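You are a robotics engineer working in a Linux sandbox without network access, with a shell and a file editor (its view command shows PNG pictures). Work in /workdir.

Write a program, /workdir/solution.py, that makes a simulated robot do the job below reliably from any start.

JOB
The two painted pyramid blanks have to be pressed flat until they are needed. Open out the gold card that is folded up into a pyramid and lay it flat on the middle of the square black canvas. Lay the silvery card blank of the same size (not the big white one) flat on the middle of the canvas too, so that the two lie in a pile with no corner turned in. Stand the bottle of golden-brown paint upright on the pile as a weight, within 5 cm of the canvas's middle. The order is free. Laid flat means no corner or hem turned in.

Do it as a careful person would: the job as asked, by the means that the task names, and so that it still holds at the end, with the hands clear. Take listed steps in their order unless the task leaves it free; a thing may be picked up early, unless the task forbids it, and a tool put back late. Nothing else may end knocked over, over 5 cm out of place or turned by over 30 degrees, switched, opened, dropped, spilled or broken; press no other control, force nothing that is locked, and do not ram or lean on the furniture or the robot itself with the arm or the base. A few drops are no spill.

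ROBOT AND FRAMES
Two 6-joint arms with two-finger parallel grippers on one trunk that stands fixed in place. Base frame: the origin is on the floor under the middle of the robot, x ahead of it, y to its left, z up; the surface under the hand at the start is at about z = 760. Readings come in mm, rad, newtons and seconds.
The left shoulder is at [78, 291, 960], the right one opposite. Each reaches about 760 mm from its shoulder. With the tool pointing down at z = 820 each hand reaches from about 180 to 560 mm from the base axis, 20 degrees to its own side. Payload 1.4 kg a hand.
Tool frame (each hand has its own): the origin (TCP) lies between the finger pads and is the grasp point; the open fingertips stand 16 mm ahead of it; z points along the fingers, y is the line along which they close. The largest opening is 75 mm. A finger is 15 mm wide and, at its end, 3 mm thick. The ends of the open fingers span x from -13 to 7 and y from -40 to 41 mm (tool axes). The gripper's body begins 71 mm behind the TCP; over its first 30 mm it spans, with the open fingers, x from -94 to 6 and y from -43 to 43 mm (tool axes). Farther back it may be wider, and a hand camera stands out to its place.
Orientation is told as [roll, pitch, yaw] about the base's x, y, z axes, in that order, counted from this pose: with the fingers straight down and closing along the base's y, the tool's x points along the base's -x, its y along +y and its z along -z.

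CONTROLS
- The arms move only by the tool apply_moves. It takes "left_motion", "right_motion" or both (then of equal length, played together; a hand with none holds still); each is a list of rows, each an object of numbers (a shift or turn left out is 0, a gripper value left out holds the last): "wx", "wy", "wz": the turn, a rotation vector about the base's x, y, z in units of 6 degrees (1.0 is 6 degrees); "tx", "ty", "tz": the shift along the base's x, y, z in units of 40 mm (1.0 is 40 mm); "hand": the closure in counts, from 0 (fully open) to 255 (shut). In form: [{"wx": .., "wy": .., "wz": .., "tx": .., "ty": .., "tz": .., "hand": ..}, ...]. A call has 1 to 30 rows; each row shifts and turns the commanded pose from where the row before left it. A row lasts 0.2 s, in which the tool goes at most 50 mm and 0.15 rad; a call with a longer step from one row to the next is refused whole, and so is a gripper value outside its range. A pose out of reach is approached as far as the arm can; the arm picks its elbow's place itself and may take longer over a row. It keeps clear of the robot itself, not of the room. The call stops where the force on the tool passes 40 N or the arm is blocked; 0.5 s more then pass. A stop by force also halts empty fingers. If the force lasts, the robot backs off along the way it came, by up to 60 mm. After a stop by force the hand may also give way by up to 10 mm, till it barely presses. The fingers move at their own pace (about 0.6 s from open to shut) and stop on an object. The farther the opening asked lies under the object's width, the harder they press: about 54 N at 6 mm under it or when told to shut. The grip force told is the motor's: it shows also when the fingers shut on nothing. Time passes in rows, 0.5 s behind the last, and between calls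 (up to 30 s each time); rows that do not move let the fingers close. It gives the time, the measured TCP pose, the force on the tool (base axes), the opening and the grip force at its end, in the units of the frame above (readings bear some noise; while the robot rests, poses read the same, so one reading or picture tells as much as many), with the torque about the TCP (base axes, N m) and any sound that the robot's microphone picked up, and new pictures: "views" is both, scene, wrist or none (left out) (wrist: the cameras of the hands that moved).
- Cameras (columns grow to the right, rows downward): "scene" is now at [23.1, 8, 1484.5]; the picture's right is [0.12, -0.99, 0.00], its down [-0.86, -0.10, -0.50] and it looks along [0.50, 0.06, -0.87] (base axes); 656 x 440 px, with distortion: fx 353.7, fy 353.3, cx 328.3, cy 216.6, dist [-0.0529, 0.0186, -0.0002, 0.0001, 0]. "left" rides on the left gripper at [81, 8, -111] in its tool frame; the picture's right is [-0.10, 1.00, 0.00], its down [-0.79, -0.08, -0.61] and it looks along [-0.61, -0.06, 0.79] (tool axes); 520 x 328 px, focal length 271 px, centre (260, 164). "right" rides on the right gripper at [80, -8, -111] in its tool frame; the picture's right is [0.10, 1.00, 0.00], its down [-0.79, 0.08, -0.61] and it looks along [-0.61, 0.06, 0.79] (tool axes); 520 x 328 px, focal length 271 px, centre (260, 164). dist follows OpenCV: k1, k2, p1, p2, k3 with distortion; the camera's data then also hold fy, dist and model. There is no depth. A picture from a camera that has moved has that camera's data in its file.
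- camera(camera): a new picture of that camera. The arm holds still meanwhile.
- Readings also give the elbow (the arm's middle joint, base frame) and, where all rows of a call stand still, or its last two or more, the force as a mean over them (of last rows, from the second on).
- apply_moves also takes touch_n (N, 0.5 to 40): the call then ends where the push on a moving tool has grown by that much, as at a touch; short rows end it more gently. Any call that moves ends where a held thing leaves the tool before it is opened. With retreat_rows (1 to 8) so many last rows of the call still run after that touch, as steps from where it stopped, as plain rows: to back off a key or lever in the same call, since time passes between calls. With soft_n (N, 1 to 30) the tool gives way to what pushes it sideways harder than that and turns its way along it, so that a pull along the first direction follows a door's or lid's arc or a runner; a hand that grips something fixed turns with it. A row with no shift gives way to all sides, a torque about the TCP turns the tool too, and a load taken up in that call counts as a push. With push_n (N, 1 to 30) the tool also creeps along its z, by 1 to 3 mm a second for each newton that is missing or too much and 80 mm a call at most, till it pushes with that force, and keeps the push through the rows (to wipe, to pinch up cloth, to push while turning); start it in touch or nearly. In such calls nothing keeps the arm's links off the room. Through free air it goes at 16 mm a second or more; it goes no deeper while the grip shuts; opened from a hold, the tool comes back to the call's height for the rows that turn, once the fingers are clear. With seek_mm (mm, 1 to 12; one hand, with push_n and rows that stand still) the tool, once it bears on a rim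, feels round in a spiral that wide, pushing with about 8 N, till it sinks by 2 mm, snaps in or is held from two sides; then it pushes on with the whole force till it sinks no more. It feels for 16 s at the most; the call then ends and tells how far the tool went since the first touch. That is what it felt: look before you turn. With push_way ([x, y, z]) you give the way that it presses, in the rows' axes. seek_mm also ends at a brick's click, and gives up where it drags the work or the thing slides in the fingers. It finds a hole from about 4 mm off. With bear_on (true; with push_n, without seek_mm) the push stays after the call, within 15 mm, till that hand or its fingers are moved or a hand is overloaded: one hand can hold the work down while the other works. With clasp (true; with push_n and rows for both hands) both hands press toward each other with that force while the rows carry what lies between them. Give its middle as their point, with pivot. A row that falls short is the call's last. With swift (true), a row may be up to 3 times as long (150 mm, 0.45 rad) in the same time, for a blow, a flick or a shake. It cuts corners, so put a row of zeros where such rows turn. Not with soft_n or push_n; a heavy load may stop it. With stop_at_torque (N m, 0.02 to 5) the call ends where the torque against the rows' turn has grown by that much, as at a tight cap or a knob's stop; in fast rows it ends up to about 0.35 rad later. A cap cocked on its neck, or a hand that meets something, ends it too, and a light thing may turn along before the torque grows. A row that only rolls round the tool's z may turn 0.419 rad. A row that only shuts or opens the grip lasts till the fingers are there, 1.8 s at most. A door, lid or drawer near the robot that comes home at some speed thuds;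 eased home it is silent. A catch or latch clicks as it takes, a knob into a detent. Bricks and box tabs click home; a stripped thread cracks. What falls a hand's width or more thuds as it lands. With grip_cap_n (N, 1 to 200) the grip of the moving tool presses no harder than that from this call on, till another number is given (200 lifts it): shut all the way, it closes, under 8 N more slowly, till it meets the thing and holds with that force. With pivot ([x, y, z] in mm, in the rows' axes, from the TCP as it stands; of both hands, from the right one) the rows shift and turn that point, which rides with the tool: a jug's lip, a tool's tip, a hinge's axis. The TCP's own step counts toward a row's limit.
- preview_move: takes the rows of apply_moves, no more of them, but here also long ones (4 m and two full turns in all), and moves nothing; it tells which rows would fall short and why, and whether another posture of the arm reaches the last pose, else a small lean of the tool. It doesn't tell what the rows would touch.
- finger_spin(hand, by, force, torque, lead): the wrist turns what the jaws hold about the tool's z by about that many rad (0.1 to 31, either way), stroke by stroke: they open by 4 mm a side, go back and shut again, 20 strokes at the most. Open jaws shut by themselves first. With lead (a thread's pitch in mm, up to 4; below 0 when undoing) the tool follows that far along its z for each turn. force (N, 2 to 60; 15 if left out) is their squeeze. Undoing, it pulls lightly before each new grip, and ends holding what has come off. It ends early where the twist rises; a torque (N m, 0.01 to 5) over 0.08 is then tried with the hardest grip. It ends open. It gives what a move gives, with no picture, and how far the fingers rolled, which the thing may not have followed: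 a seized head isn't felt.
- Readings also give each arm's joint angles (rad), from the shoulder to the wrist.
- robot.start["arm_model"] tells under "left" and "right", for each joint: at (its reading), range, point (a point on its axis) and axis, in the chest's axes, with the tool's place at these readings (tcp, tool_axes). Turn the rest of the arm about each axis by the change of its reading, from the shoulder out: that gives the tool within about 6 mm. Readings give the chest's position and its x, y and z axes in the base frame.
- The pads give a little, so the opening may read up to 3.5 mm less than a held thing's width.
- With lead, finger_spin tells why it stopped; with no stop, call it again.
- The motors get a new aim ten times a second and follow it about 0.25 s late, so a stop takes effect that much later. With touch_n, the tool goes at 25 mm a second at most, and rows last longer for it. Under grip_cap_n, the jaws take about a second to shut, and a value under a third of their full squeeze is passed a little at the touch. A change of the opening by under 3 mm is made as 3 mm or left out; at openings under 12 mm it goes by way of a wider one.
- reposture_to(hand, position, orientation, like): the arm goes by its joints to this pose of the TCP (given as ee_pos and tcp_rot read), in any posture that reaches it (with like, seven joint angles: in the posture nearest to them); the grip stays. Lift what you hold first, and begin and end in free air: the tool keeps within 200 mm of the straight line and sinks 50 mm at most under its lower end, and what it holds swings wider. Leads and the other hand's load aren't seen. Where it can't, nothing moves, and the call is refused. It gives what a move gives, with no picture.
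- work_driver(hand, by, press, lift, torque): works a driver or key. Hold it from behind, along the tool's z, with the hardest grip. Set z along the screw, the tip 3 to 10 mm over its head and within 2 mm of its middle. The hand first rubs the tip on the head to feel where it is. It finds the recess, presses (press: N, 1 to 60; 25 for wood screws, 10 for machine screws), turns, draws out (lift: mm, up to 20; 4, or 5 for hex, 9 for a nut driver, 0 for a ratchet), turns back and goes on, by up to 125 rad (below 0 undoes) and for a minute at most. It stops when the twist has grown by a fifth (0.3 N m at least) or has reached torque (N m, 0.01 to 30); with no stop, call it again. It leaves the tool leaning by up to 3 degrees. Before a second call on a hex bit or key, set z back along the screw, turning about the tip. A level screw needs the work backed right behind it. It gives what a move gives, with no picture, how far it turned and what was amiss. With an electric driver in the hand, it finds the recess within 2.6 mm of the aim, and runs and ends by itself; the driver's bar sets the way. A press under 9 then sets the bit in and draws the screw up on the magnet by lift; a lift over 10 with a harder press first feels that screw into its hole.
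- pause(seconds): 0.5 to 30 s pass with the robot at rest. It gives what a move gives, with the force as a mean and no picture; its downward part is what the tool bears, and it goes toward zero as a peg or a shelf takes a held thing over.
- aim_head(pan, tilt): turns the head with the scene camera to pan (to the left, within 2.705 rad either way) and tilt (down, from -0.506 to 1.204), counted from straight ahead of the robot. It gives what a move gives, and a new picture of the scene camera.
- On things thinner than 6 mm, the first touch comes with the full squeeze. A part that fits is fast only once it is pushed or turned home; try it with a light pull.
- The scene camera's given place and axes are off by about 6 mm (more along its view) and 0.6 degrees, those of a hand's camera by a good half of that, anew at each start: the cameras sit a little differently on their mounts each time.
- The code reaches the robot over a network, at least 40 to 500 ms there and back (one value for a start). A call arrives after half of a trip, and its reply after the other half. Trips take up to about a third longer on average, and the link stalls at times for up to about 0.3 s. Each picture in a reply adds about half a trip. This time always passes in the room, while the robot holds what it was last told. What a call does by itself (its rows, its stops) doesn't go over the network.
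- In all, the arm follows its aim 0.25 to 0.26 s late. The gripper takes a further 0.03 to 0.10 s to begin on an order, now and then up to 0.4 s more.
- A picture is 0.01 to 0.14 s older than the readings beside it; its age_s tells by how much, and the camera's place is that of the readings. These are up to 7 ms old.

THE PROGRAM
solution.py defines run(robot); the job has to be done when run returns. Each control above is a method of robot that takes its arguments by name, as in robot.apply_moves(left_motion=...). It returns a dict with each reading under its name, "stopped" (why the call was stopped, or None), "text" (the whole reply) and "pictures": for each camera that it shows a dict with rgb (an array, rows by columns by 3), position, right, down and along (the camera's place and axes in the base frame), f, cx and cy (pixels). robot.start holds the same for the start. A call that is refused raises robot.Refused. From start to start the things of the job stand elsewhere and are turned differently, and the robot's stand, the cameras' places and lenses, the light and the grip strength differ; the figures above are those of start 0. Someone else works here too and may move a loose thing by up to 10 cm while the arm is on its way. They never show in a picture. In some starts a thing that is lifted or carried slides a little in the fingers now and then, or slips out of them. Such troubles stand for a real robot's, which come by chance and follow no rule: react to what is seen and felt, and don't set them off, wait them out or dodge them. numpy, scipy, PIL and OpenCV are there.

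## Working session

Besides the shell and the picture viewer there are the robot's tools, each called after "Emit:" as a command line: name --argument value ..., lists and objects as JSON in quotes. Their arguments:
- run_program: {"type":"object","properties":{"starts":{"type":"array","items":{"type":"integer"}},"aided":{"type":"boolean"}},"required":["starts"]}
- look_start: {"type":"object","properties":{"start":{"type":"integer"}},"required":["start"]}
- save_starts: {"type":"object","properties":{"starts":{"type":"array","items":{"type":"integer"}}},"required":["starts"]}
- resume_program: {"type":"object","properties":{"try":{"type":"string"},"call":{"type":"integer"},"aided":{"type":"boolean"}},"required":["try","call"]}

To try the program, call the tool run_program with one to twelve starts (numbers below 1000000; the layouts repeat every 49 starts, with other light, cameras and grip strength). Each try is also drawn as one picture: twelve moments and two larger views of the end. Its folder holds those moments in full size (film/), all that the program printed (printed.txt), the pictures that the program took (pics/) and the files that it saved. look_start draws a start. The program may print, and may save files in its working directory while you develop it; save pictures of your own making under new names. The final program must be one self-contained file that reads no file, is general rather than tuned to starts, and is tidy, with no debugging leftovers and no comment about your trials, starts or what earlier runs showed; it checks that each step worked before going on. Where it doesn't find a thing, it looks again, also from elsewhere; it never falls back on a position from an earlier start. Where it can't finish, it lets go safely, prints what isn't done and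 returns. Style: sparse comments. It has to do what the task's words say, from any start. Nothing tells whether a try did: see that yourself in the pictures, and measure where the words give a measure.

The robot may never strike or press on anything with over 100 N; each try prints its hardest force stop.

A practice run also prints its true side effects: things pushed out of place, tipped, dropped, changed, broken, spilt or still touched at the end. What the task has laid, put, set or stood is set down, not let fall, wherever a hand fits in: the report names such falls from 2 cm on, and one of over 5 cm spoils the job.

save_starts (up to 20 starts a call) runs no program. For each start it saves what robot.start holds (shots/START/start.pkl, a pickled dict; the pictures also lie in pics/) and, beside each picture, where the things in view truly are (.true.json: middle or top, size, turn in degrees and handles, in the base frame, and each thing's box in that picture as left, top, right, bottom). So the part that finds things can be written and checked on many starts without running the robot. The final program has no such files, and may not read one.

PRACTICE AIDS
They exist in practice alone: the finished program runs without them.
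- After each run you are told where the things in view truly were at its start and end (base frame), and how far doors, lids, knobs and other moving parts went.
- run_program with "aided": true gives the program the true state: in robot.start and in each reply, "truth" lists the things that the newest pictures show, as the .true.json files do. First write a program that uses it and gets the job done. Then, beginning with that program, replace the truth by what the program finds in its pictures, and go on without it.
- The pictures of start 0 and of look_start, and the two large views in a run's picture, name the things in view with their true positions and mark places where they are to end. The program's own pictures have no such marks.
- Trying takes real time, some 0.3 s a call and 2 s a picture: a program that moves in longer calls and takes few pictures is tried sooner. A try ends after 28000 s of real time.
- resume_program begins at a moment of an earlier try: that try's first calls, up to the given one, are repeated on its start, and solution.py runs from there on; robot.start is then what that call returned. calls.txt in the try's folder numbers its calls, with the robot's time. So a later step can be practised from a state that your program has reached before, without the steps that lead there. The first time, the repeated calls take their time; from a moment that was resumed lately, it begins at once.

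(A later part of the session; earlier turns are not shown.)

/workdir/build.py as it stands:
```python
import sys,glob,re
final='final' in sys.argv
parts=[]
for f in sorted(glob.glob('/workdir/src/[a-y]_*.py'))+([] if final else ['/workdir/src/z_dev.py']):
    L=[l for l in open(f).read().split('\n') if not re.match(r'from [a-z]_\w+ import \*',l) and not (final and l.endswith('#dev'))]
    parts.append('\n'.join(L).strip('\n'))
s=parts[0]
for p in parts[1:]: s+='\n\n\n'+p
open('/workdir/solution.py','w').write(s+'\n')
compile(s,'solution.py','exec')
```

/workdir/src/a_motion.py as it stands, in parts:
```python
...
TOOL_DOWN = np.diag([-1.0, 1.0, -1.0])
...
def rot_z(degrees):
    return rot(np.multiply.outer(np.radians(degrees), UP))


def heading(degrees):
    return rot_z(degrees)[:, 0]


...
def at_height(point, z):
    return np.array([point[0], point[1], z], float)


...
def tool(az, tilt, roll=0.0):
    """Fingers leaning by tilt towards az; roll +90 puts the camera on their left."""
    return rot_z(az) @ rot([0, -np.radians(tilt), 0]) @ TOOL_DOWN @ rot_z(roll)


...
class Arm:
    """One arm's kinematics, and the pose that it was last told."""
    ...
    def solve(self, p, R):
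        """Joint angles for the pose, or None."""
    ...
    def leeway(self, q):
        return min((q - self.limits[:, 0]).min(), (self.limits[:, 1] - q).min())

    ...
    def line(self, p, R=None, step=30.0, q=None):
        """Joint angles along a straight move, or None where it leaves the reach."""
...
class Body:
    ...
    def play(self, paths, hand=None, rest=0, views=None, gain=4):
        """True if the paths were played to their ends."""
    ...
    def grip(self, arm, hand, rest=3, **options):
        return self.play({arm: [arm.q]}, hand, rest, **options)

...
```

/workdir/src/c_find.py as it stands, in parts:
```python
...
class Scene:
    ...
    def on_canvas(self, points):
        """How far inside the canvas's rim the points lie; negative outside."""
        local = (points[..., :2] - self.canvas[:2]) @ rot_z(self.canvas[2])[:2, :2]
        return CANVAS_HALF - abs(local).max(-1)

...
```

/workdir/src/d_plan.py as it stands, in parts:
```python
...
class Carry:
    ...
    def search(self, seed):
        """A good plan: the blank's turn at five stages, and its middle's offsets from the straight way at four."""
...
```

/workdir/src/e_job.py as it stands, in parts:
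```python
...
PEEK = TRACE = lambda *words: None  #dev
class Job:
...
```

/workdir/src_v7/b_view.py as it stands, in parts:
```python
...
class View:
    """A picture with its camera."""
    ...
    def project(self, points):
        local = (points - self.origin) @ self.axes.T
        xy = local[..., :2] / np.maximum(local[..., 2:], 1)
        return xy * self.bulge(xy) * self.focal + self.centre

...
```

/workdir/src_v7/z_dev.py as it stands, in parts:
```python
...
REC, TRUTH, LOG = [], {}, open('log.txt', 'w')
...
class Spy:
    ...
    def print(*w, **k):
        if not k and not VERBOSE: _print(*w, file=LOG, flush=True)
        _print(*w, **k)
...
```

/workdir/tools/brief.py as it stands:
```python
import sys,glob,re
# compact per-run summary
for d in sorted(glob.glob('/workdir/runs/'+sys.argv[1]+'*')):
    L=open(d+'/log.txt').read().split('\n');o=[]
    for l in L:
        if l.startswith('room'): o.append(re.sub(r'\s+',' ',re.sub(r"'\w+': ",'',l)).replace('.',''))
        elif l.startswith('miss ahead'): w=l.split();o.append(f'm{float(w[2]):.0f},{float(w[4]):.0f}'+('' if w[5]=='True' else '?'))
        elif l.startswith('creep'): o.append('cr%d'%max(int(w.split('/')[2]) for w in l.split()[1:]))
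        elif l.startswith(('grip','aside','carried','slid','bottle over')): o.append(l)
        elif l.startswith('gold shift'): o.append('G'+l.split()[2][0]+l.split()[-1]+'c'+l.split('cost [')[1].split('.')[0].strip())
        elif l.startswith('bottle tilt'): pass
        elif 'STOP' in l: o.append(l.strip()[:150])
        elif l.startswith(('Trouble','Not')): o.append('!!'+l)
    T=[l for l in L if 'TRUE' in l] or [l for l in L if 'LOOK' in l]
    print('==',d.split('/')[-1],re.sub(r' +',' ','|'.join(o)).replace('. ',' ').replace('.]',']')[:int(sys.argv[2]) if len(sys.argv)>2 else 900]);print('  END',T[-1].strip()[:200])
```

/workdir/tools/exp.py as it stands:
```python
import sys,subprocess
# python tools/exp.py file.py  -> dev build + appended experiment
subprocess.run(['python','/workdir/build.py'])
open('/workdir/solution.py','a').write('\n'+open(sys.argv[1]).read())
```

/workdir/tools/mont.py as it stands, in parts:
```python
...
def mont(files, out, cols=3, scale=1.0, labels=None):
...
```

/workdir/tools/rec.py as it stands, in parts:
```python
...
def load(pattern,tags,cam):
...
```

Emit:
resume_program --try "042_start133" --call 111 --aided true

```text
start 133: the program ran to its end; ended at 359 s after 63 calls; force stops 0; side effects: none; picture: runs/043_start133/film.png
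truly, at the start (base frame, mm): folded gold pyramid middle [726.0, 192.0, 792.0], its own corners [[603.0, 200.0, 767.0], [603.0, 191.0, 767.0], [789.0, 82.0, 762.0], [795.0, 298.0, 762.0]], 73% lying open; middle of the canvas top [376.0, 106.0, 775.0], turned 15.0 degrees; top silver blank middle [672.0, 189.0, 764.0], its own corners [[774.0, 51.0, 764.0], [828.0, 260.0, 761.0], [615.0, 313.0, 767.0], [558.0, 109.0, 766.0]], 100% lying open; gold paint bottle middle [523.0, -167.0, 807.0], turned -68.0 degrees; black canvas panel middle [376.0, 106.0, 768.0], turned 15.0 degrees; gold paint cap middle [523.0, -167.0, 849.0], turned -68.0 degrees; dial middle [290.0, -420.0, 808.0], turned to 0.0 degrees (shut 0.0, open 355.0); kitchen timer middle [290.0, -420.0, 777.0], turned 100.0 degrees
truly, at the end (base frame, mm): folded gold pyramid middle [376.0, 120.0, 778.0], its own corners [[210.0, 150.0, 779.0], [317.0, -37.0, 780.0], [504.0, 70.0, 782.0], [397.0, 257.0, 781.0]], 100% lying open; middle of the canvas top [376.0, 106.0, 775.0], turned 15.0 degrees; top silver blank middle [369.0, 109.0, 776.0], its own corners [[531.0, 53.0, 777.0], [457.0, 257.0, 777.0], [251.0, 180.0, 778.0], [320.0, -22.0, 779.0]], 100% lying open; gold paint bottle middle [356.0, 120.0, 824.0], turned 15.0 degrees; small spray bottle trigger middle [320.0, -599.0, 940.0], turned to -0.0 degrees (shut 0.0, open 20.0); small spray bottle middle [310.0, -570.0, 872.0], turned 110.0 degrees; dial middle [290.0, -420.0, 808.0], turned to 0.0 degrees (shut 0.0, open 355.0); kitchen timer middle [290.0, -420.0, 777.0], turned 100.0 degrees; brush rinsing jar middle [450.0, -450.0, 807.0], turned 90.0 degrees; gold paint cap middle [356.0, 120.0, 866.0], turned 15.0 degrees; sponge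 middle [550.0, -560.0, 775.0]; big white pyramid blank middle [564.0, 486.0, 761.0], its own corners [[426.0, 644.0, 762.0], [361.0, 384.0, 761.0], [656.0, 336.0, 764.0], [698.0, 595.0, 765.0]], 100% lying open
truly, parts that move: dial turns from 0 (shut) to 355 (open) degrees: 0 at the start, 0 to 0 on the way, 0 at the end; small spray bottle trigger turns from 0 (shut) to 20 (open) degrees: -0 at the start, -0 to -0 on the way, -0 at the end
Done.
```

```bash
cd /workdir; cat > /tmp/e8.py <<'E'
_carry=Job.carry_bottle
DROPS=[]
def carry(job,places,tools):
    scene=job.last; arm=job.right
    rng=np.random.default_rng(int(abs(places[0,0])*1000))
    feet=places-places[0]+scene.bottle
    if len(DROPS)>=2 or scene.fallen or scene.on_canvas(feet[-1])<50 or scene.on_canvas(feet[0])>-45: return _carry(job,places,tools)
    d=rng.uniform(-34,-4); DROPS.append(d)
    fine=np.linspace(0,len(places)-1,400)
    dep=np.interp(fine,np.arange(len(places)),scene.on_canvas(feet))
    t=fine[np.argmax(dep>d)]
    path=[arm.q]
    for i in range(int(t)+1): path+=arm.line(places[i],tools[i],20,path[-1])
    p=places[int(t)]+(t%1)*(places[int(t)+1]-places[int(t)])
    path+=arm.line(p,tools[int(t)],20,path[-1])
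    job.body.play({arm:path},rest=0)
    PEEK(job)
    c=np.array(TRUTH['gold paint bottle']['centre'],float)
    tc=TRUTH['black canvas panel']
    loc=(c[:2]-tc['centre'][:2])@rot_z(tc['yaw'])[:2,:2]
    job.body.grip(arm,0,rest=5)
    print('DROP',round(135-abs(loc).max()),'->',PEEK(job))
    return False
Job.carry_bottle=carry
E
python tools/exp.py /tmp/e8.py; sed -i "s/elif l.startswith(('grip',/elif l.startswith(('stand up','grip',/" tools/brief.py
```

```text
(no output)
```

Emit:
run_program --starts '[136,137,138,139,140,141]' --aided true

```text
start 136: the program ran to its end; ended at 326 s after 153 calls; force stops 0; side effects: gold paint tipped; picture: runs/044_start136/film.png
truly, at the start (base frame, mm): folded gold pyramid middle [726.0, 142.0, 792.0], its own corners [[603.0, 150.0, 767.0], [603.0, 141.0, 767.0], [789.0, 32.0, 762.0], [795.0, 248.0, 762.0]], 73% lying open; middle of the canvas top [355.0, -23.0, 775.0], turned -129.0 degrees; top silver blank middle [672.0, 139.0, 764.0], its own corners [[774.0, 1.0, 764.0], [828.0, 210.0, 761.0], [615.0, 263.0, 767.0], [558.0, 59.0, 766.0]], 100% lying open; gold paint bottle middle [622.0, -122.0, 807.0], turned -72.0 degrees; black canvas panel middle [355.0, -23.0, 768.0], turned -129.0 degrees; gold paint cap middle [622.0, -122.0, 849.0], turned -72.0 degrees; dial middle [290.0, -470.0, 808.0], turned to 0.0 degrees (shut 0.0, open 355.0); kitchen timer middle [290.0, -470.0, 777.0], turned 100.0 degrees; dish of gold paint middle [590.0, -380.0, 774.0], turned 90.0 degrees
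truly, at the end (base frame, mm): folded gold pyramid middle [357.0, -21.0, 786.0], its own corners [[196.0, -57.0, 778.0], [352.0, -185.0, 776.0], [494.0, -23.0, 780.0], [328.0, 114.0, 779.0]], 100% lying open; middle of the canvas top [355.0, -23.0, 775.0], turned -129.0 degrees; top silver blank middle [347.0, -30.0, 777.0], its own corners [[518.0, -25.0, 777.0], [378.0, 139.0, 777.0], [212.0, -5.0, 777.0], [348.0, -170.0, 779.0]], 100% lying open; gold paint bottle middle [541.0, -149.0, 792.0], turned 162.0 degrees; small spray bottle trigger middle [320.0, -649.0, 940.0], turned to -0.0 degrees (shut 0.0, open 20.0); dial middle [290.0, -470.0, 808.0], turned to 0.0 degrees (shut 0.0, open 355.0); small spray bottle middle [310.0, -620.0, 872.0], turned 110.0 degrees; kitchen timer middle [290.0, -470.0, 777.0], turned 100.0 degrees; brush rinsing jar middle [450.0, -500.0, 807.0], turned 90.0 degrees; big white pyramid blank middle [564.0, 436.0, 761.0], its own corners [[426.0, 594.0, 762.0], [361.0, 334.0, 761.0], [656.0, 286.0, 764.0], [698.0, 545.0, 765.0]], 100% lying open; sponge middle [550.0, -610.0, 775.0]; dish of gold paint middle [590.0, -380.0, 774.0], turned 90.0 degrees
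truly, parts that move: dial turns from 0 (shut) to 355 (open) degrees: 0 at the start, 0 to 0 on the way, 0 at the end; small spray bottle trigger turns from 0 (shut) to 20 (open) degrees: -0 at the start, -0 to -0 on the way, -0 at the end
DROP -13 -> z -16.0 tilt 106 at [ 186. -126.]
Trouble: the bottle was not brought all the way
Trouble: the fallen bottle is out of reach
Trouble: the fallen bottle is out of reach
Trouble: the fallen bottle is out of reach
Trouble: the fallen bottle is out of reach
Trouble: the fallen bottle is out of reach
Trouble: the fallen bottle is out of reach
Trouble: the fallen bottle is out of reach
Not done: the gold card does not lie flat; the bottle does not stand on the canvas's middle; the bottle is not upright

start 137: the program ran to its end; ended at 263 s after 154 calls; force stops 0; side effects: none; picture: runs/044_start137/film.png
truly, at the start (base frame, mm): folded gold pyramid middle [676.0, 92.0, 792.0], its own corners [[553.0, 100.0, 767.0], [553.0, 91.0, 767.0], [739.0, -18.0, 762.0], [745.0, 198.0, 762.0]], 73% lying open; middle of the canvas top [275.0, 16.0, 775.0], turned 180.0 degrees; top silver blank middle [622.0, 89.0, 764.0], its own corners [[724.0, -49.0, 764.0], [778.0, 160.0, 761.0], [565.0, 214.0, 767.0], [508.0, 9.0, 766.0]], 100% lying open; gold paint bottle middle [449.0, -318.0, 807.0], turned -121.0 degrees; black canvas panel middle [275.0, 16.0, 768.0], turned 180.0 degrees; gold paint cap middle [449.0, -318.0, 849.0], turned -121.0 degrees; dish of gold paint middle [540.0, -430.0, 774.0], turned 90.0 degrees; big white pyramid blank middle [514.0, 386.0, 761.0], its own corners [[375.0, 544.0, 762.0], [311.0, 284.0, 761.0], [606.0, 236.0, 764.0], [648.0, 495.0, 765.0]], 100%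 lying open
truly, at the end (base frame, mm): folded gold pyramid middle [256.0, 21.0, 777.0], its own corners [[102.0, -47.0, 779.0], [296.0, -143.0, 778.0], [391.0, 51.0, 781.0], [198.0, 146.0, 781.0]], 100% lying open; middle of the canvas top [275.0, 16.0, 775.0], turned 180.0 degrees; top silver blank middle [264.0, 10.0, 776.0], its own corners [[406.0, 107.0, 777.0], [198.0, 168.0, 777.0], [138.0, -43.0, 778.0], [341.0, -107.0, 779.0]], 100% lying open; gold paint bottle middle [253.0, 10.0, 824.0], turned -50.0 degrees; dial middle [240.0, -520.0, 808.0], turned to 0.0 degrees (shut 0.0, open 355.0); small spray bottle trigger middle [271.0, -699.0, 940.0], turned to -0.0 degrees (shut 0.0, open 20.0); kitchen timer middle [240.0, -520.0, 777.0], turned 100.0 degrees; small spray bottle middle [260.0, -670.0, 872.0], turned 110.0 degrees; brush rinsing jar middle [400.0, -550.0, 807.0], turned 90.0 degrees; dish of gold paint middle [540.0, -430.0, 774.0], turned 90.0 degrees; big white pyramid blank middle [514.0, 386.0, 761.0], its own corners [[375.0, 544.0, 762.0], [311.0, 284.0, 761.0], [606.0, 236.0, 764.0], [648.0, 495.0, 765.0]], 100% lying open; dish of white glue middle [465.0, 675.0, 774.0], turned 90.0 degrees; sponge middle [500.0, -660.0, 775.0]
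truly, parts that move: dial turns from 0 (shut) to 355 (open) degrees: 0 at the start, 0 to 0 on the way, 0 at the end; small spray bottle trigger turns from 0 (shut) to 20 (open) degrees: -0 at the start, -0 to -0 on the way, -0 at the end
DROP -19 -> z -2.0 tilt 18 at [  63. -172.]
Trouble: the bottle was not brought all the way
Done.

start 138: the program ran to its end; ended at 380 s after 202 calls; force stops 0; side effects: gold paint tipped; gold paint was dropped, not set down; picture: runs/044_start138/film.png
truly, at the start (base frame, mm): folded gold pyramid middle [676.0, 92.0, 792.0], its own corners [[553.0, 100.0, 767.0], [553.0, 91.0, 767.0], [739.0, -18.0, 762.0], [745.0, 198.0, 762.0]], 73% lying open; middle of the canvas top [318.0, 4.0, 775.0], turned 28.0 degrees; top silver blank middle [622.0, 89.0, 764.0], its own corners [[724.0, -49.0, 764.0], [778.0, 160.0, 761.0], [565.0, 213.0, 767.0], [508.0, 9.0, 766.0]], 100% lying open; gold paint bottle middle [433.0, -305.0, 807.0], turned 132.0 degrees; black canvas panel middle [318.0, 4.0, 768.0], turned 28.0 degrees; gold paint cap middle [433.0, -305.0, 849.0], turned 132.0 degrees; big white pyramid blank middle [514.0, 386.0, 761.0], its own corners [[376.0, 544.0, 762.0], [311.0, 284.0, 761.0], [606.0, 236.0, 764.0], [648.0, 495.0, 765.0]], 100% lying open; dial middle [240.0, -520.0, 808.0], turned to 0.0 degrees (shut 0.0, open 355.0)
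truly, at the end (base frame, mm): folded gold pyramid middle [314.0, 11.0, 788.0], its own corners [[155.0, -25.0, 778.0], [305.0, -152.0, 778.0], [452.0, 6.0, 780.0], [287.0, 145.0, 780.0]], 100% lying open; middle of the canvas top [318.0, 4.0, 775.0], turned 28.0 degrees; top silver blank middle [310.0, -11.0, 777.0], its own corners [[481.0, -21.0, 777.0], [356.0, 155.0, 777.0], [178.0, 26.0, 777.0], [298.0, -150.0, 778.0]], 100% lying open; gold paint bottle middle [423.0, -188.0, 792.0], turned -153.0 degrees; dial middle [240.0, -520.0, 808.0], turned to 0.0 degrees (shut 0.0, open 355.0); small spray bottle middle [260.0, -670.0, 872.0], turned 110.0 degrees; kitchen timer middle [240.0, -520.0, 777.0], turned 100.0 degrees; brush rinsing jar middle [400.0, -550.0, 807.0], turned 90.0 degrees; big white pyramid blank middle [514.0, 386.0, 761.0], its own corners [[376.0, 544.0, 762.0], [311.0, 284.0, 761.0], [606.0, 236.0, 764.0], [648.0, 495.0, 765.0]], 100% lying open; dish of white glue middle [465.0, 675.0, 774.0], turned 90.0 degrees; dish of gold paint middle [540.0, -430.0, 774.0], turned 90.0 degrees; gold paint cap middle [443.0, -226.0, 792.0], turned -153.0 degrees; sponge middle [500.0, -660.0, 775.0]
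truly, parts that move: dial turns from 0 (shut) to 355 (open) degrees: 0 at the start, 0 to 0 on the way, 0 at the end
DROP -3 -> z -13.0 tilt 90 at [ 113. -178.]
Trouble: the bottle was not brought all the way
Trouble: the fallen bottle is out of reach
Trouble: the fallen bottle is out of reach
Trouble: a pose is out of reach
Trouble: the bottle was not brought all the way
DROP -11 -> z -11.0 tilt 90 at [ 105. -192.]
Trouble: the bottle was not brought all the way
Trouble: the fallen bottle is out of reach
Trouble: the fallen bottle is out of reach
Not done: the gold card does not lie flat; the bottle does not stand on the canvas's middle; the bottle is not upright

start 139: the program ran to its end; ended at 412 s after 196 calls; force stops 0; side effects: gold paint tipped; picture: runs/044_start139/film.png
truly, at the start (base frame, mm): folded gold pyramid middle [726.0, 142.0, 792.0], its own corners [[603.0, 150.0, 767.0], [603.0, 141.0, 767.0], [789.0, 32.0, 762.0], [795.0, 248.0, 762.0]], 73% lying open; middle of the canvas top [367.0, -34.0, 775.0], turned 57.0 degrees; top silver blank middle [672.0, 139.0, 764.0], its own corners [[774.0, 1.0, 764.0], [828.0, 210.0, 761.0], [615.0, 264.0, 767.0], [558.0, 59.0, 766.0]], 100% lying open; gold paint bottle middle [557.0, -285.0, 807.0], turned -9.0 degrees; black canvas panel middle [367.0, -34.0, 768.0], turned 57.0 degrees; gold paint cap middle [557.0, -285.0, 849.0], turned -9.0 degrees; dial middle [290.0, -470.0, 808.0], turned to 0.0 degrees (shut 0.0, open 355.0); kitchen timer middle [290.0, -470.0, 777.0], turned 100.0 degrees; brush rinsing jar middle [450.0, -500.0, 807.0], turned 90.0 degrees; dish of gold paint middle [590.0, -380.0, 774.0], turned 90.0 degrees
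truly, at the end (base frame, mm): folded gold pyramid middle [368.0, -24.0, 787.0], its own corners [[206.0, -49.0, 777.0], [350.0, -187.0, 776.0], [504.0, -36.0, 778.0], [349.0, 112.0, 783.0]], 100% lying open; middle of the canvas top [367.0, -34.0, 775.0], turned 57.0 degrees; top silver blank middle [363.0, -35.0, 777.0], its own corners [[534.0, -48.0, 777.0], [410.0, 130.0, 777.0], [231.0, 3.0, 777.0], [349.0, -175.0, 778.0]], 100% lying open; gold paint bottle middle [520.0, -222.0, 792.0], turned 66.0 degrees; dial middle [290.0, -470.0, 808.0], turned to 0.0 degrees (shut 0.0, open 355.0); small spray bottle middle [310.0, -620.0, 872.0], turned 110.0 degrees; kitchen timer middle [290.0, -470.0, 777.0], turned 100.0 degrees; brush rinsing jar middle [450.0, -500.0, 807.0], turned 90.0 degrees
truly, parts that move: dial turns from 0 (shut) to 355 (open) degrees: 0 at the start, 0 to 0 on the way, 0 at the end
DROP -16 -> z -24.0 tilt 106 at [ 153. -188.]
Trouble: the bottle was not brought all the way
Trouble: not found: bottle
Trouble: not found: bottle
Trouble: not found: bottle
Trouble: not found: bottle
Trouble: not found: bottle
Trouble: not found: bottle
Trouble: not found: bottle
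Trouble: not found: bottle
Trouble: not found: bottle
Not done: the gold card does not lie flat; the bottle does not stand on the canvas's middle

start 140: the program ran to its end; ended at 225 s after 121 calls; force stops 0; side effects: gold paint tipped; gold paint was dropped, not set down; picture: runs/044_start140/film.png
truly, at the start (base frame, mm): folded gold pyramid middle [726.0, 142.0, 792.0], its own corners [[603.0, 150.0, 767.0], [603.0, 141.0, 767.0], [789.0, 32.0, 762.0], [795.0, 248.0, 762.0]], 73% lying open; middle of the canvas top [375.0, 6.0, 775.0], turned -153.0 degrees; top silver blank middle [672.0, 139.0, 764.0], its own corners [[774.0, 1.0, 764.0], [828.0, 210.0, 761.0], [615.0, 264.0, 767.0], [558.0, 59.0, 766.0]], 100% lying open; gold paint bottle middle [502.0, -239.0, 807.0], turned -176.0 degrees; gold paint cap middle [502.0, -239.0, 849.0], turned -176.0 degrees; black canvas panel middle [375.0, 6.0, 768.0], turned -153.0 degrees; dial middle [290.0, -470.0, 808.0], turned to 0.0 degrees (shut 0.0, open 355.0); kitchen timer middle [290.0, -470.0, 777.0], turned 100.0 degrees; brush rinsing jar middle [450.0, -500.0, 807.0], turned 90.0 degrees; dish of gold paint middle [590.0, -380.0, 774.0], turned 90.0 degrees
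truly, at the end (base frame, mm): folded gold pyramid middle [368.0, 6.0, 787.0], its own corners [[205.0, 8.0, 777.0], [322.0, -151.0, 778.0], [501.0, -30.0, 780.0], [373.0, 143.0, 779.0]], 100% lying open; middle of the canvas top [375.0, 6.0, 775.0], turned -153.0 degrees; top silver blank middle [368.0, -2.0, 777.0], its own corners [[536.0, -37.0, 777.0], [438.0, 155.0, 777.0], [243.0, 54.0, 777.0], [336.0, -138.0, 778.0]], 100% lying open; gold paint bottle middle [453.0, -189.0, 792.0], turned -153.0 degrees; small spray bottle trigger middle [321.0, -649.0, 940.0], turned to -0.0 degrees (shut 0.0, open 20.0); dial middle [290.0, -470.0, 808.0], turned to 0.0 degrees (shut 0.0, open 355.0); small spray bottle middle [310.0, -620.0, 872.0], turned 110.0 degrees; kitchen timer middle [290.0, -470.0, 777.0], turned 100.0 degrees; brush rinsing jar middle [450.0, -500.0, 807.0], turned 90.0 degrees; big white pyramid blank middle [564.0, 436.0, 761.0], its own corners [[425.0, 594.0, 762.0], [361.0, 334.0, 761.0], [656.0, 286.0, 764.0], [698.0, 545.0, 765.0]], 100% lying open; gold paint cap middle [473.0, -226.0, 792.0], turned -153.0 degrees; sponge middle [550.0, -610.0, 775.0]; dish of gold paint middle [590.0, -380.0, 774.0], turned 90.0 degrees
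truly, parts that move: dial turns from 0 (shut) to 355 (open) degrees: 0 at the start, 0 to 0 on the way, 0 at the end; small spray bottle trigger turns from 0 (shut) to 20 (open) degrees: -0 at the start, -0 to -0 on the way, -0 at the end
DROP -3 -> z -3.0 tilt 90 at [  78. -195.]
Trouble: the bottle was not brought all the way
Trouble: the fallen bottle is out of reach
Trouble: the fallen bottle is out of reach
Trouble: the fallen bottle is out of reach
Trouble: the fallen bottle is out of reach
Trouble: the fallen bottle is out of reach
Trouble: the fallen bottle is out of reach
Trouble: the fallen bottle is out of reach
Not done: the gold card does not lie flat; the bottle does not stand on the canvas's middle; the bottle is not upright

start 141: the program ran to its end; ended at 315 s after 188 calls; force stops 0; side effects: none; picture: runs/044_start141/film.png
truly, at the start (base frame, mm): folded gold pyramid middle [676.0, 92.0, 792.0], its own corners [[553.0, 100.0, 767.0], [553.0, 91.0, 767.0], [739.0, -18.0, 762.0], [745.0, 198.0, 762.0]], 73% lying open; middle of the canvas top [326.0, -50.0, 775.0], turned -164.0 degrees; top silver blank middle [622.0, 89.0, 764.0], its own corners [[724.0, -49.0, 764.0], [778.0, 160.0, 761.0], [565.0, 214.0, 767.0], [508.0, 9.0, 766.0]], 100% lying open; gold paint bottle middle [653.0, -174.0, 807.0], turned -153.0 degrees; black canvas panel middle [326.0, -50.0, 768.0], turned -164.0 degrees; gold paint cap middle [653.0, -174.0, 849.0], turned -153.0 degrees
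truly, at the end (base frame, mm): folded gold pyramid middle [324.0, -46.0, 778.0], its own corners [[156.0, -61.0, 779.0], [309.0, -214.0, 779.0], [460.0, -61.0, 787.0], [309.0, 91.0, 780.0]], 100% lying open; middle of the canvas top [326.0, -50.0, 775.0], turned -164.0 degrees; top silver blank middle [318.0, -62.0, 776.0], its own corners [[489.0, -73.0, 777.0], [364.0, 104.0, 778.0], [186.0, -25.0, 778.0], [306.0, -201.0, 779.0]], 100% lying open; gold paint bottle middle [292.0, -30.0, 824.0], turned -110.0 degrees; dial middle [240.0, -520.0, 808.0], turned to 0.0 degrees (shut 0.0, open 355.0); small spray bottle middle [260.0, -670.0, 872.0], turned 110.0 degrees; kitchen timer middle [240.0, -520.0, 777.0], turned 100.0 degrees; brush rinsing jar middle [400.0, -550.0, 807.0], turned 90.0 degrees; big white pyramid blank middle [514.0, 386.0, 761.0], its own corners [[375.0, 544.0, 762.0], [311.0, 284.0, 761.0], [606.0, 236.0, 764.0], [648.0, 495.0, 765.0]], 100% lying open; dish of white glue middle [465.0, 675.0, 774.0], turned 90.0 degrees; dish of gold paint middle [540.0, -430.0, 774.0], turned 90.0 degrees; sponge middle [500.0, -660.0, 775.0]; tape rail middle [355.0, 820.0, 785.0], turned 90.0 degrees
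truly, parts that move: dial turns from 0 (shut) to 355 (open) degrees: 0 at the start, 0 to 0 on the way, 0 at the end
DROP -5 -> z 16.0 tilt 0 at [157. -71.]
Trouble: the bottle was not brought all the way
DROP -20 -> z -3.0 tilt 19 at [ 174. -128.]
Trouble: the bottle was not brought all the way
Done.
```

```bash
cd /workdir; cat > /tmp/tbo.py <<'E'
import sys,pickle,glob,re
sys.path[:0]=['/workdir/src','/workdir/tools']
from c_find import *
np.set_printoptions(suppress=True,precision=0,linewidth=200)
def meas(rep): return np.array(rep['right_ee_pos']),Rotation.from_euler('xyz',rep['right_tcp_rot']).as_matrix()@TOOL_DOWN
rows=[]
for r in sorted(glob.glob('/workdir/runs/0[34]*')):
    if r.split('/')[-1]<'032': continue
    try: R=pickle.load(open(r+'/rec.pkl','rb'));L=open(r+'/log.txt').read().split('\n')
    except: continue
    tags=[x[0] for x in R]
    if len(tags)<3 or tags[-1]!='survey' or tags[-2]!='PEEK' or tags[-3]!='take_bottle': continue
    looks=[l for l in L if 'LOOK' in l]
    n=lambda s:np.array(re.findall(r'-?\d+',s),float)
    try: m=re.search(r'can \[(.*?)\] sil (.*?) gold \[(.*?)\] bot \[(.*?)\]',looks[-2]);can,gold,bot=n(m[1])[:2],n(m[3])[:2],n(m[4])[:2]
    except: continue
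    bot=bot+can
    T0=R[-3][2];tb=np.array(T0['gold paint bottle']['centre'][:2]);tc=np.array(T0['black canvas panel']['centre'][:2])
    p,Q=meas(R[-3][3]);g1=(p+Q@[-4,0,7])[:2];tilt=np.degrees(np.arccos(-Q[2,2]))
    p,Q=meas(R[-2][3]);g2=(p+Q@[-4,0,7])[:2]
    end=np.array(R[-1][2]['gold paint bottle']['centre'][:2]);over=np.array(R[-2][2]['gold paint bottle']['centre'][:2])
    shift=g1-bot;goal=can+gold/2
    print(r[-8:],round(tilt),'end',end-tc,'gold/2',gold/2,'s2',can-tc,'shift',shift,'track',g2-goal-shift/2,'e1',tb-g1,'e2',over-g2,'set',end-over)
    rows.append(np.r_[end-tc,gold/2,can-tc,shift,g2-goal-shift/2,tb-g1,over-g2,end-over,tilt])
A=np.array(rows);np.set_printoptions(precision=1);print(len(A));print(A.mean(0));print(A.std(0))
np.save('/tmp/A.npy',A)
for k in (0,0.5,0.75,1,1.2):
    e=A[:,:2]-A[:,2:4]+(k-0.5)*A[:,6:8];print(k,e.mean(0),e.std(0))
E
python /tmp/tbo.py
```

```text
start100 62 end [-10.  -9.] gold/2 [-0. -4.] s2 [ 4. 15.] shift [ -5. -10.] track [-10.  -3.] e1 [-4. -4.] e2 [ -1. -16.] set [0. 4.]
start101 46 end [-10.   0.] gold/2 [-4.  4.] s2 [7. 2.] shift [-9.  2.] track [-9.  2.] e1 [-1. -4.] e2 [  0. -10.] set [1. 2.]
start103 46 end [-12. -21.] gold/2 [-6. -3.] s2 [-4. -6.] shift [ 9. 11.] track [-7. -1.] e1 [-4. -8.] e2 [ -1. -18.] set [1. 1.]
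start110 30 end [-18.   1.] gold/2 [-9. -8.] s2 [-12.   3.] shift [ 7. -9.] track [-5. -1.] e1 [3. 2.] e2 [1. 9.] set [3. 3.]
start112 38 end [-18.  20.] gold/2 [-8.  6.] s2 [-10.  10.] shift [ 17. -11.] track [-14.   4.] e1 [-4. -1.] e2 [2. 5.] set [3. 1.]
start117 38 end [-2. -5.] gold/2 [-1.  2.] s2 [14. -5.] shift [-25.   7.] track [-9.  1.] e1 [3. 2.] e2 [ 5. -8.] set [1. 1.]
_start98 30 end [  0. -12.] gold/2 [ 2. -2.] s2 [  4. -13.] shift [ 1. 13.] track [-7.  1.] e1 [-1. -0.] e2 [-1. -4.] set [1. 0.]
_start99 30 end [-12. -10.] gold/2 [-4.  4.] s2 [-5. -2.] shift [3. 4.] track [-7.  2.] e1 [-3. -2.] e2 [  1. -16.] set [1. 0.]
start107 46 end [-17.  -6.] gold/2 [ 4. -6.] s2 [-11.   5.] shift [14. -6.] track [-11.   2.] e1 [-5. -3.] e2 [-3. -8.] set [-3.  4.]
start113 63 end [-29.  -2.] gold/2 [-4.  0.] s2 [-14.  -4.] shift [13.  7.] track [-10.  -1.] e1 [-6. -6.] e2 [-10.  -3.] set [2. 2.]
start111 64 end [-14.  -5.] gold/2 [-6. -4.] s2 [11.  5.] shift [-9. -8.] track [-9. -0.] e1 [-3. -2.] e2 [-5. -1.] set [ 0. -1.]
start114 54 end [-9. -6.] gold/2 [-6. -2.] s2 [7. 0.] shift [-7.  7.] track [-8.  3.] e1 [ 7. -6.] e2 [  3. -12.] set [-1.  2.]
start115 30 end [-7. -6.] gold/2 [-0. -2.] s2 [  6. -13.] shift [-14.  10.] track [-7.  0.] e1 [5. 2.] e2 [1. 4.] set [1. 0.]
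start116 46 end [-16.   2.] gold/2 [-3. -3.] s2 [-2.  7.] shift [ -6. -10.] track [-12.   2.] e1 [3. 1.] e2 [3. 1.] set [1. 0.]
start118 29 end [-16.  -7.] gold/2 [-6. -5.] s2 [3. 2.] shift [-7. -1.] track [-10.   0.] e1 [-2. -0.] e2 [-1. -6.] set [1. 2.]
start119 54 end [-15.  -2.] gold/2 [-4. -1.] s2 [-7. -2.] shift [8. 2.] track [-8. -2.] e1 [-1. -0.] e2 [-2.  1.] set [2. 1.]
start125 64 end [-22.  -2.] gold/2 [-6.  0.] s2 [-1.  0.] shift [-1.  4.] track [-13.   3.] e1 [-5. -4.] e2 [-1. -9.] set [0. 2.]
start108 30 end [-17.  -7.] gold/2 [-8. -8.] s2 [8. 2.] shift [-9. -3.] track [-5.  1.] e1 [-7. -0.] e2 [-7. -1.] set [0. 0.]
start121 29 end [-16.  -4.] gold/2 [-8. -4.] s2 [-5. -1.] shift [ 4. -1.] track [-7.  3.] e1 [-2.  0.] e2 [ 0. -5.] set [2. 3.]
start122 30 end [-26.   4.] gold/2 [-4. -6.] s2 [-21.   5.] shift [21. -9.] track [-9.  2.] e1 [ 1. -2.] e2 [-6.  6.] set [3. 2.]
start123 54 end [-18. -12.] gold/2 [-7. -6.] s2 [-9.  2.] shift [-3.  1.] track [-7. -1.] e1 [ 6. -5.] e2 [ 6. -9.] set [1. 2.]
start124 30 end [ -3. -13.] gold/2 [ 2. -6.] s2 [ 2. -2.] shift [-9.  6.] track [-3.  2.] e1 [ 0. -4.] e2 [-0. -9.] set [1. 0.]
start126 60 end [-23. -14.] gold/2 [-3. -6.] s2 [-9. -9.] shift [-3. 20.] track [-9. -2.] e1 [-1. -8.] e2 [-3. -7.] set [2. 1.]
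start127 60 end [-19. -11.] gold/2 [-5. -2.] s2 [-8.  4.] shift [ -1. -11.] track [-11.  -2.] e1 [7. 2.] e2 [ 5. -6.] set [ 0. -1.]
start129 29 end [-23.   0.] gold/2 [-9. -6.] s2 [-3.  1.] shift [-3. -3.] track [-7. -1.] e1 [-1.  2.] e2 [-3.  6.] set [0. 1.]
start135 64 end [ 11. -22.] gold/2 [10. -6.] s2 [1. 2.] shift [-4.  5.] track [-8.  2.] e1 [-2. -3.] e2 [ 11. -21.] set [ 0. -1.]
start120 29 end [-16.   8.] gold/2 [-4. -4.] s2 [-2. -5.] shift [-6. 14.] track [-7.  2.] e1 [ 3. -5.] e2 [-3.  4.] set [3. 4.]
start128 30 end [-13.  -7.] gold/2 [-2. -4.] s2 [-12.  -4.] shift [7. 3.] track [-4.  1.] e1 [ 2. -3.] e2 [ 0. -4.] set [2. 2.]
start130 30 end [-16. -12.] gold/2 [-3. -6.] s2 [ 0. -5.] shift [-9.  8.] track [-7.  0.] e1 [-1. -1.] e2 [-2. -4.] set [ 1. -1.]
start131 29 end [-6. -9.] gold/2 [-4. -7.] s2 [-8. 13.] shift [  6. -12.] track [-8. -1.] e1 [0. 0.] e2 [  8. -12.] set [4. 4.]
start132 29 end [-17.   9.] gold/2 [-4.  2.] s2 [-4. -5.] shift [-8.  5.] track [-10.  -2.] e1 [8. 2.] e2 [2. 8.] set [2. 4.]
start133 30 end [-26.  18.] gold/2 [-6.  2.] s2 [-11.  13.] shift [  1. -17.] track [-7. -1.] e1 [4. 4.] e2 [-4.  9.] set [2. 3.]
start134 30 end [-14.   2.] gold/2 [-1.  0.] s2 [-5. -8.] shift [-3.  7.] track [-6.  1.] e1 [ 1. -1.] e2 [-1.  4.] set [1. 2.]
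start135 68 end [ -2. -22.] gold/2 [-2. -4.] s2 [-1.  3.] shift [4. 5.] track [-9. -1.] e1 [-9. -4.] e2 [  5. -25.] set [3. 2.]
start133 30 end [-20.  14.] gold/2 [-7.  2.] s2 [-10.  12.] shift [  3. -14.] track [-5. -6.] e1 [1. 3.] e2 [-3.  7.] set [4. 6.]
start137 29 end [-22.  -6.] gold/2 [-13.  -4.] s2 [ 5. -3.] shift [-17.   8.] track [-2. -5.] e1 [6. 4.] e2 [ 5. -6.] set [-9.  8.]
start141 30 end [-34.  20.] gold/2 [-6. -3.] s2 [-5.  8.] shift [-12. -13.] track [4. 0.] e1 [ 0. 13.] e2 [-10.  15.] set [-10.   7.]
37
[-14.8  -3.6  -4.   -2.7  -2.9   0.7  -1.5   0.3  -7.7   0.1   0.   -1.1  -0.2  -3.9   0.7   1.9  41. ]
[ 8.6 10.3  4.1  3.5  7.6  6.8  9.5  9.   3.2  2.2  4.   3.9  4.4  8.9  2.8  2.1 13.9]
0 [-10.   -1.1] [ 9.3 12.2]
0.5 [-10.8  -0.9] [6.8 9.2]
0.75 [-11.1  -0.8] [6.5 8.2]
1 [-11.5  -0.7] [7.1 7.7]
1.2 [-11.8  -0.7] [8.1 7.8]
```

```bash
cd /workdir && for s in 137 141; do grep -A9 "DROP" runs/044_start$s/log.txt | grep -v "bottle tilt\|touch\|gold shift\|Trouble\|bottle over" | cut -c1-200; done; python - <<'E'
import sys;sys.path[:0]=['/workdir/tools','/workdir/src']
from rec import *
from c_find import *
ims=[];names=[]
for s in (136,137,138,139,140,141):
    D=[d for d in load(f'044_start{s}','survey','scene') if d[3]['gold paint bottle']['tilt']>5]
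    seen=[]
    for d in D:
        c=np.array(d[3]['gold paint bottle']['centre'],float)
        if any(np.linalg.norm(c-o)<5 for o in seen): continue
        seen.append(c);u=np.int32(View(d[2]).project(c));ims.append(d[2]['rgb'][u[1]-40:u[1]+40,u[0]-45:u[0]+45,::-1].copy());names.append(f"{s} {d[3]['gold paint bottle']['tilt']}")
mont(ims,'/workdir/view/a.png',4,3.5,names)
E
```

```text
DROP -19 -> z -2.0 tilt 18 at [  63. -172.]
[120] LOOK can [280.  13.  89.] sil [-5, 16, 74, 0] gold [-26, -8, 243, 32] bot [69, -181, 760] [0.61 0.61 0.67 0.66 0.61]
    TRUE can [275  16] sil [-3 17] c12 az 74 top 21 open 1.0 gold [-27  -8] c21 az -117 top 51 open 1.0 w [514 386] bot [  63 -172] z -2.0 tilt 18
DROP -5 -> z 16.0 tilt 0 at [157. -71.]
[97] LOOK can [318. -43.  18.] sil [10, 6, 38, 0] gold [-11, -2, 227, 32] bot [179, -72, 760] [0.64 0.77 0.8  0.8  0.61]
    TRUE can [326 -50] sil [10  7] c11 az 36 top 21 open 1.0 gold [-17  -5] c9 az -133 top 46 open 1.0 w [514 386] bot [157 -71] z 16.0 tilt 0
aside to [ 540. -195.  760.]
--
DROP -20 -> z -3.0 tilt 19 at [ 174. -128.]
[156] LOOK can [321. -42.  16.] sil [9, 1, 37, 0] gold [-13, -6, 226, 30] bot [191, -136, 760] [0.67 0.73 0.8  0.81 0.63]
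    TRUE can [326 -50] sil [10  4] c13 az 36 top 21 open 1.0 gold [-16  -7] c7 az -134 top 46 open 1.0 w [514 386] bot [ 174 -128] z -3.0 tilt 19
```

View /workdir/view/a.png

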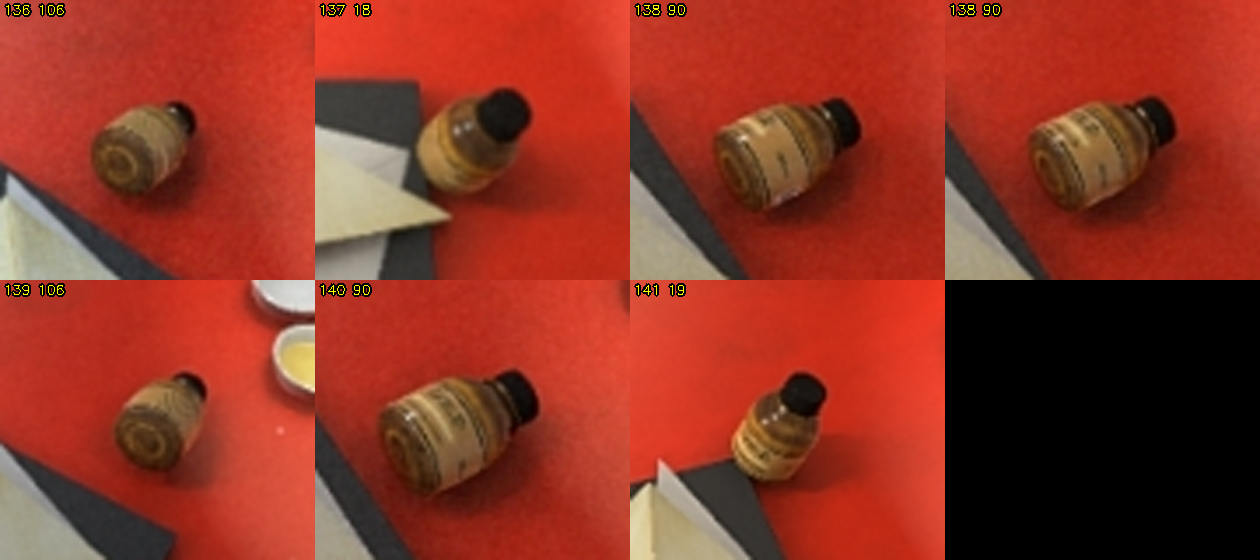

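```bash
cd /workdir && cat > /tmp/tf.py <<'E'
import sys,pickle
sys.path[:0]=['/workdir/src']
from e_job import *
np.set_printoptions(suppress=True,precision=2,linewidth=200)
arm=Arm(pickle.load(open('/workdir/shots/35/start.pkl','rb')),'right')
for reach in (330,420,520,600):
  p=at_height(arm.points[0]+reach*heading(15),785)
  for rel in (0,-30,-60,-90,-120):
    o=[]
    for tilt in (0,-15,-30,-45):
      for roll in (0,180):
        R=tool(15+rel,tilt,roll);w=''
        for back in (0,80,140):
            q=arm.solve(p-back*R[:,2],R); w+='.' if q is None else str(min(9,int(arm.leeway(q)*10)))
        o.append(w)
    print(reach,rel,' '.join(o))
E
python /tmp/tf.py
```

```text
330 0 853 ... 41. ... 1.. ... ... ...
330 -30 853 ... 52. ... 1.. ... ... ...
330 -60 863 000 631 ... 41. ... 1.. ...
330 -90 664 664 753 443 842 311 630 1..
330 -120 000 863 223 975 345 886 466 753
420 0 531 ... 0.. ... ... ... ... ...
420 -30 631 ... 1.. ... ... ... ... ...
420 -60 641 000 40. ... 0.. ... ... ...
420 -90 542 542 642 442 630 321 41. 20.
420 -120 000 641 122 864 234 985 246 875
520 0 ... ... ... ... ... ... ... ...
520 -30 ... ... ... ... ... ... ... ...
520 -60 ... 00. ... ... ... ... ... ...
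520 -90 2.. 2.. 1.. 2.. ... 1.. ... ...
520 -120 00. ... 111 42. 123 753 134 875
600 0 ... ... ... ... ... ... ... ...
600 -30 ... ... ... ... ... ... ... ...
600 -60 ... ... ... ... ... ... ... ...
600 -90 ... ... ... ... ... ... ... ...
600 -120 ... ... ... ... 11. ... 023 241
```

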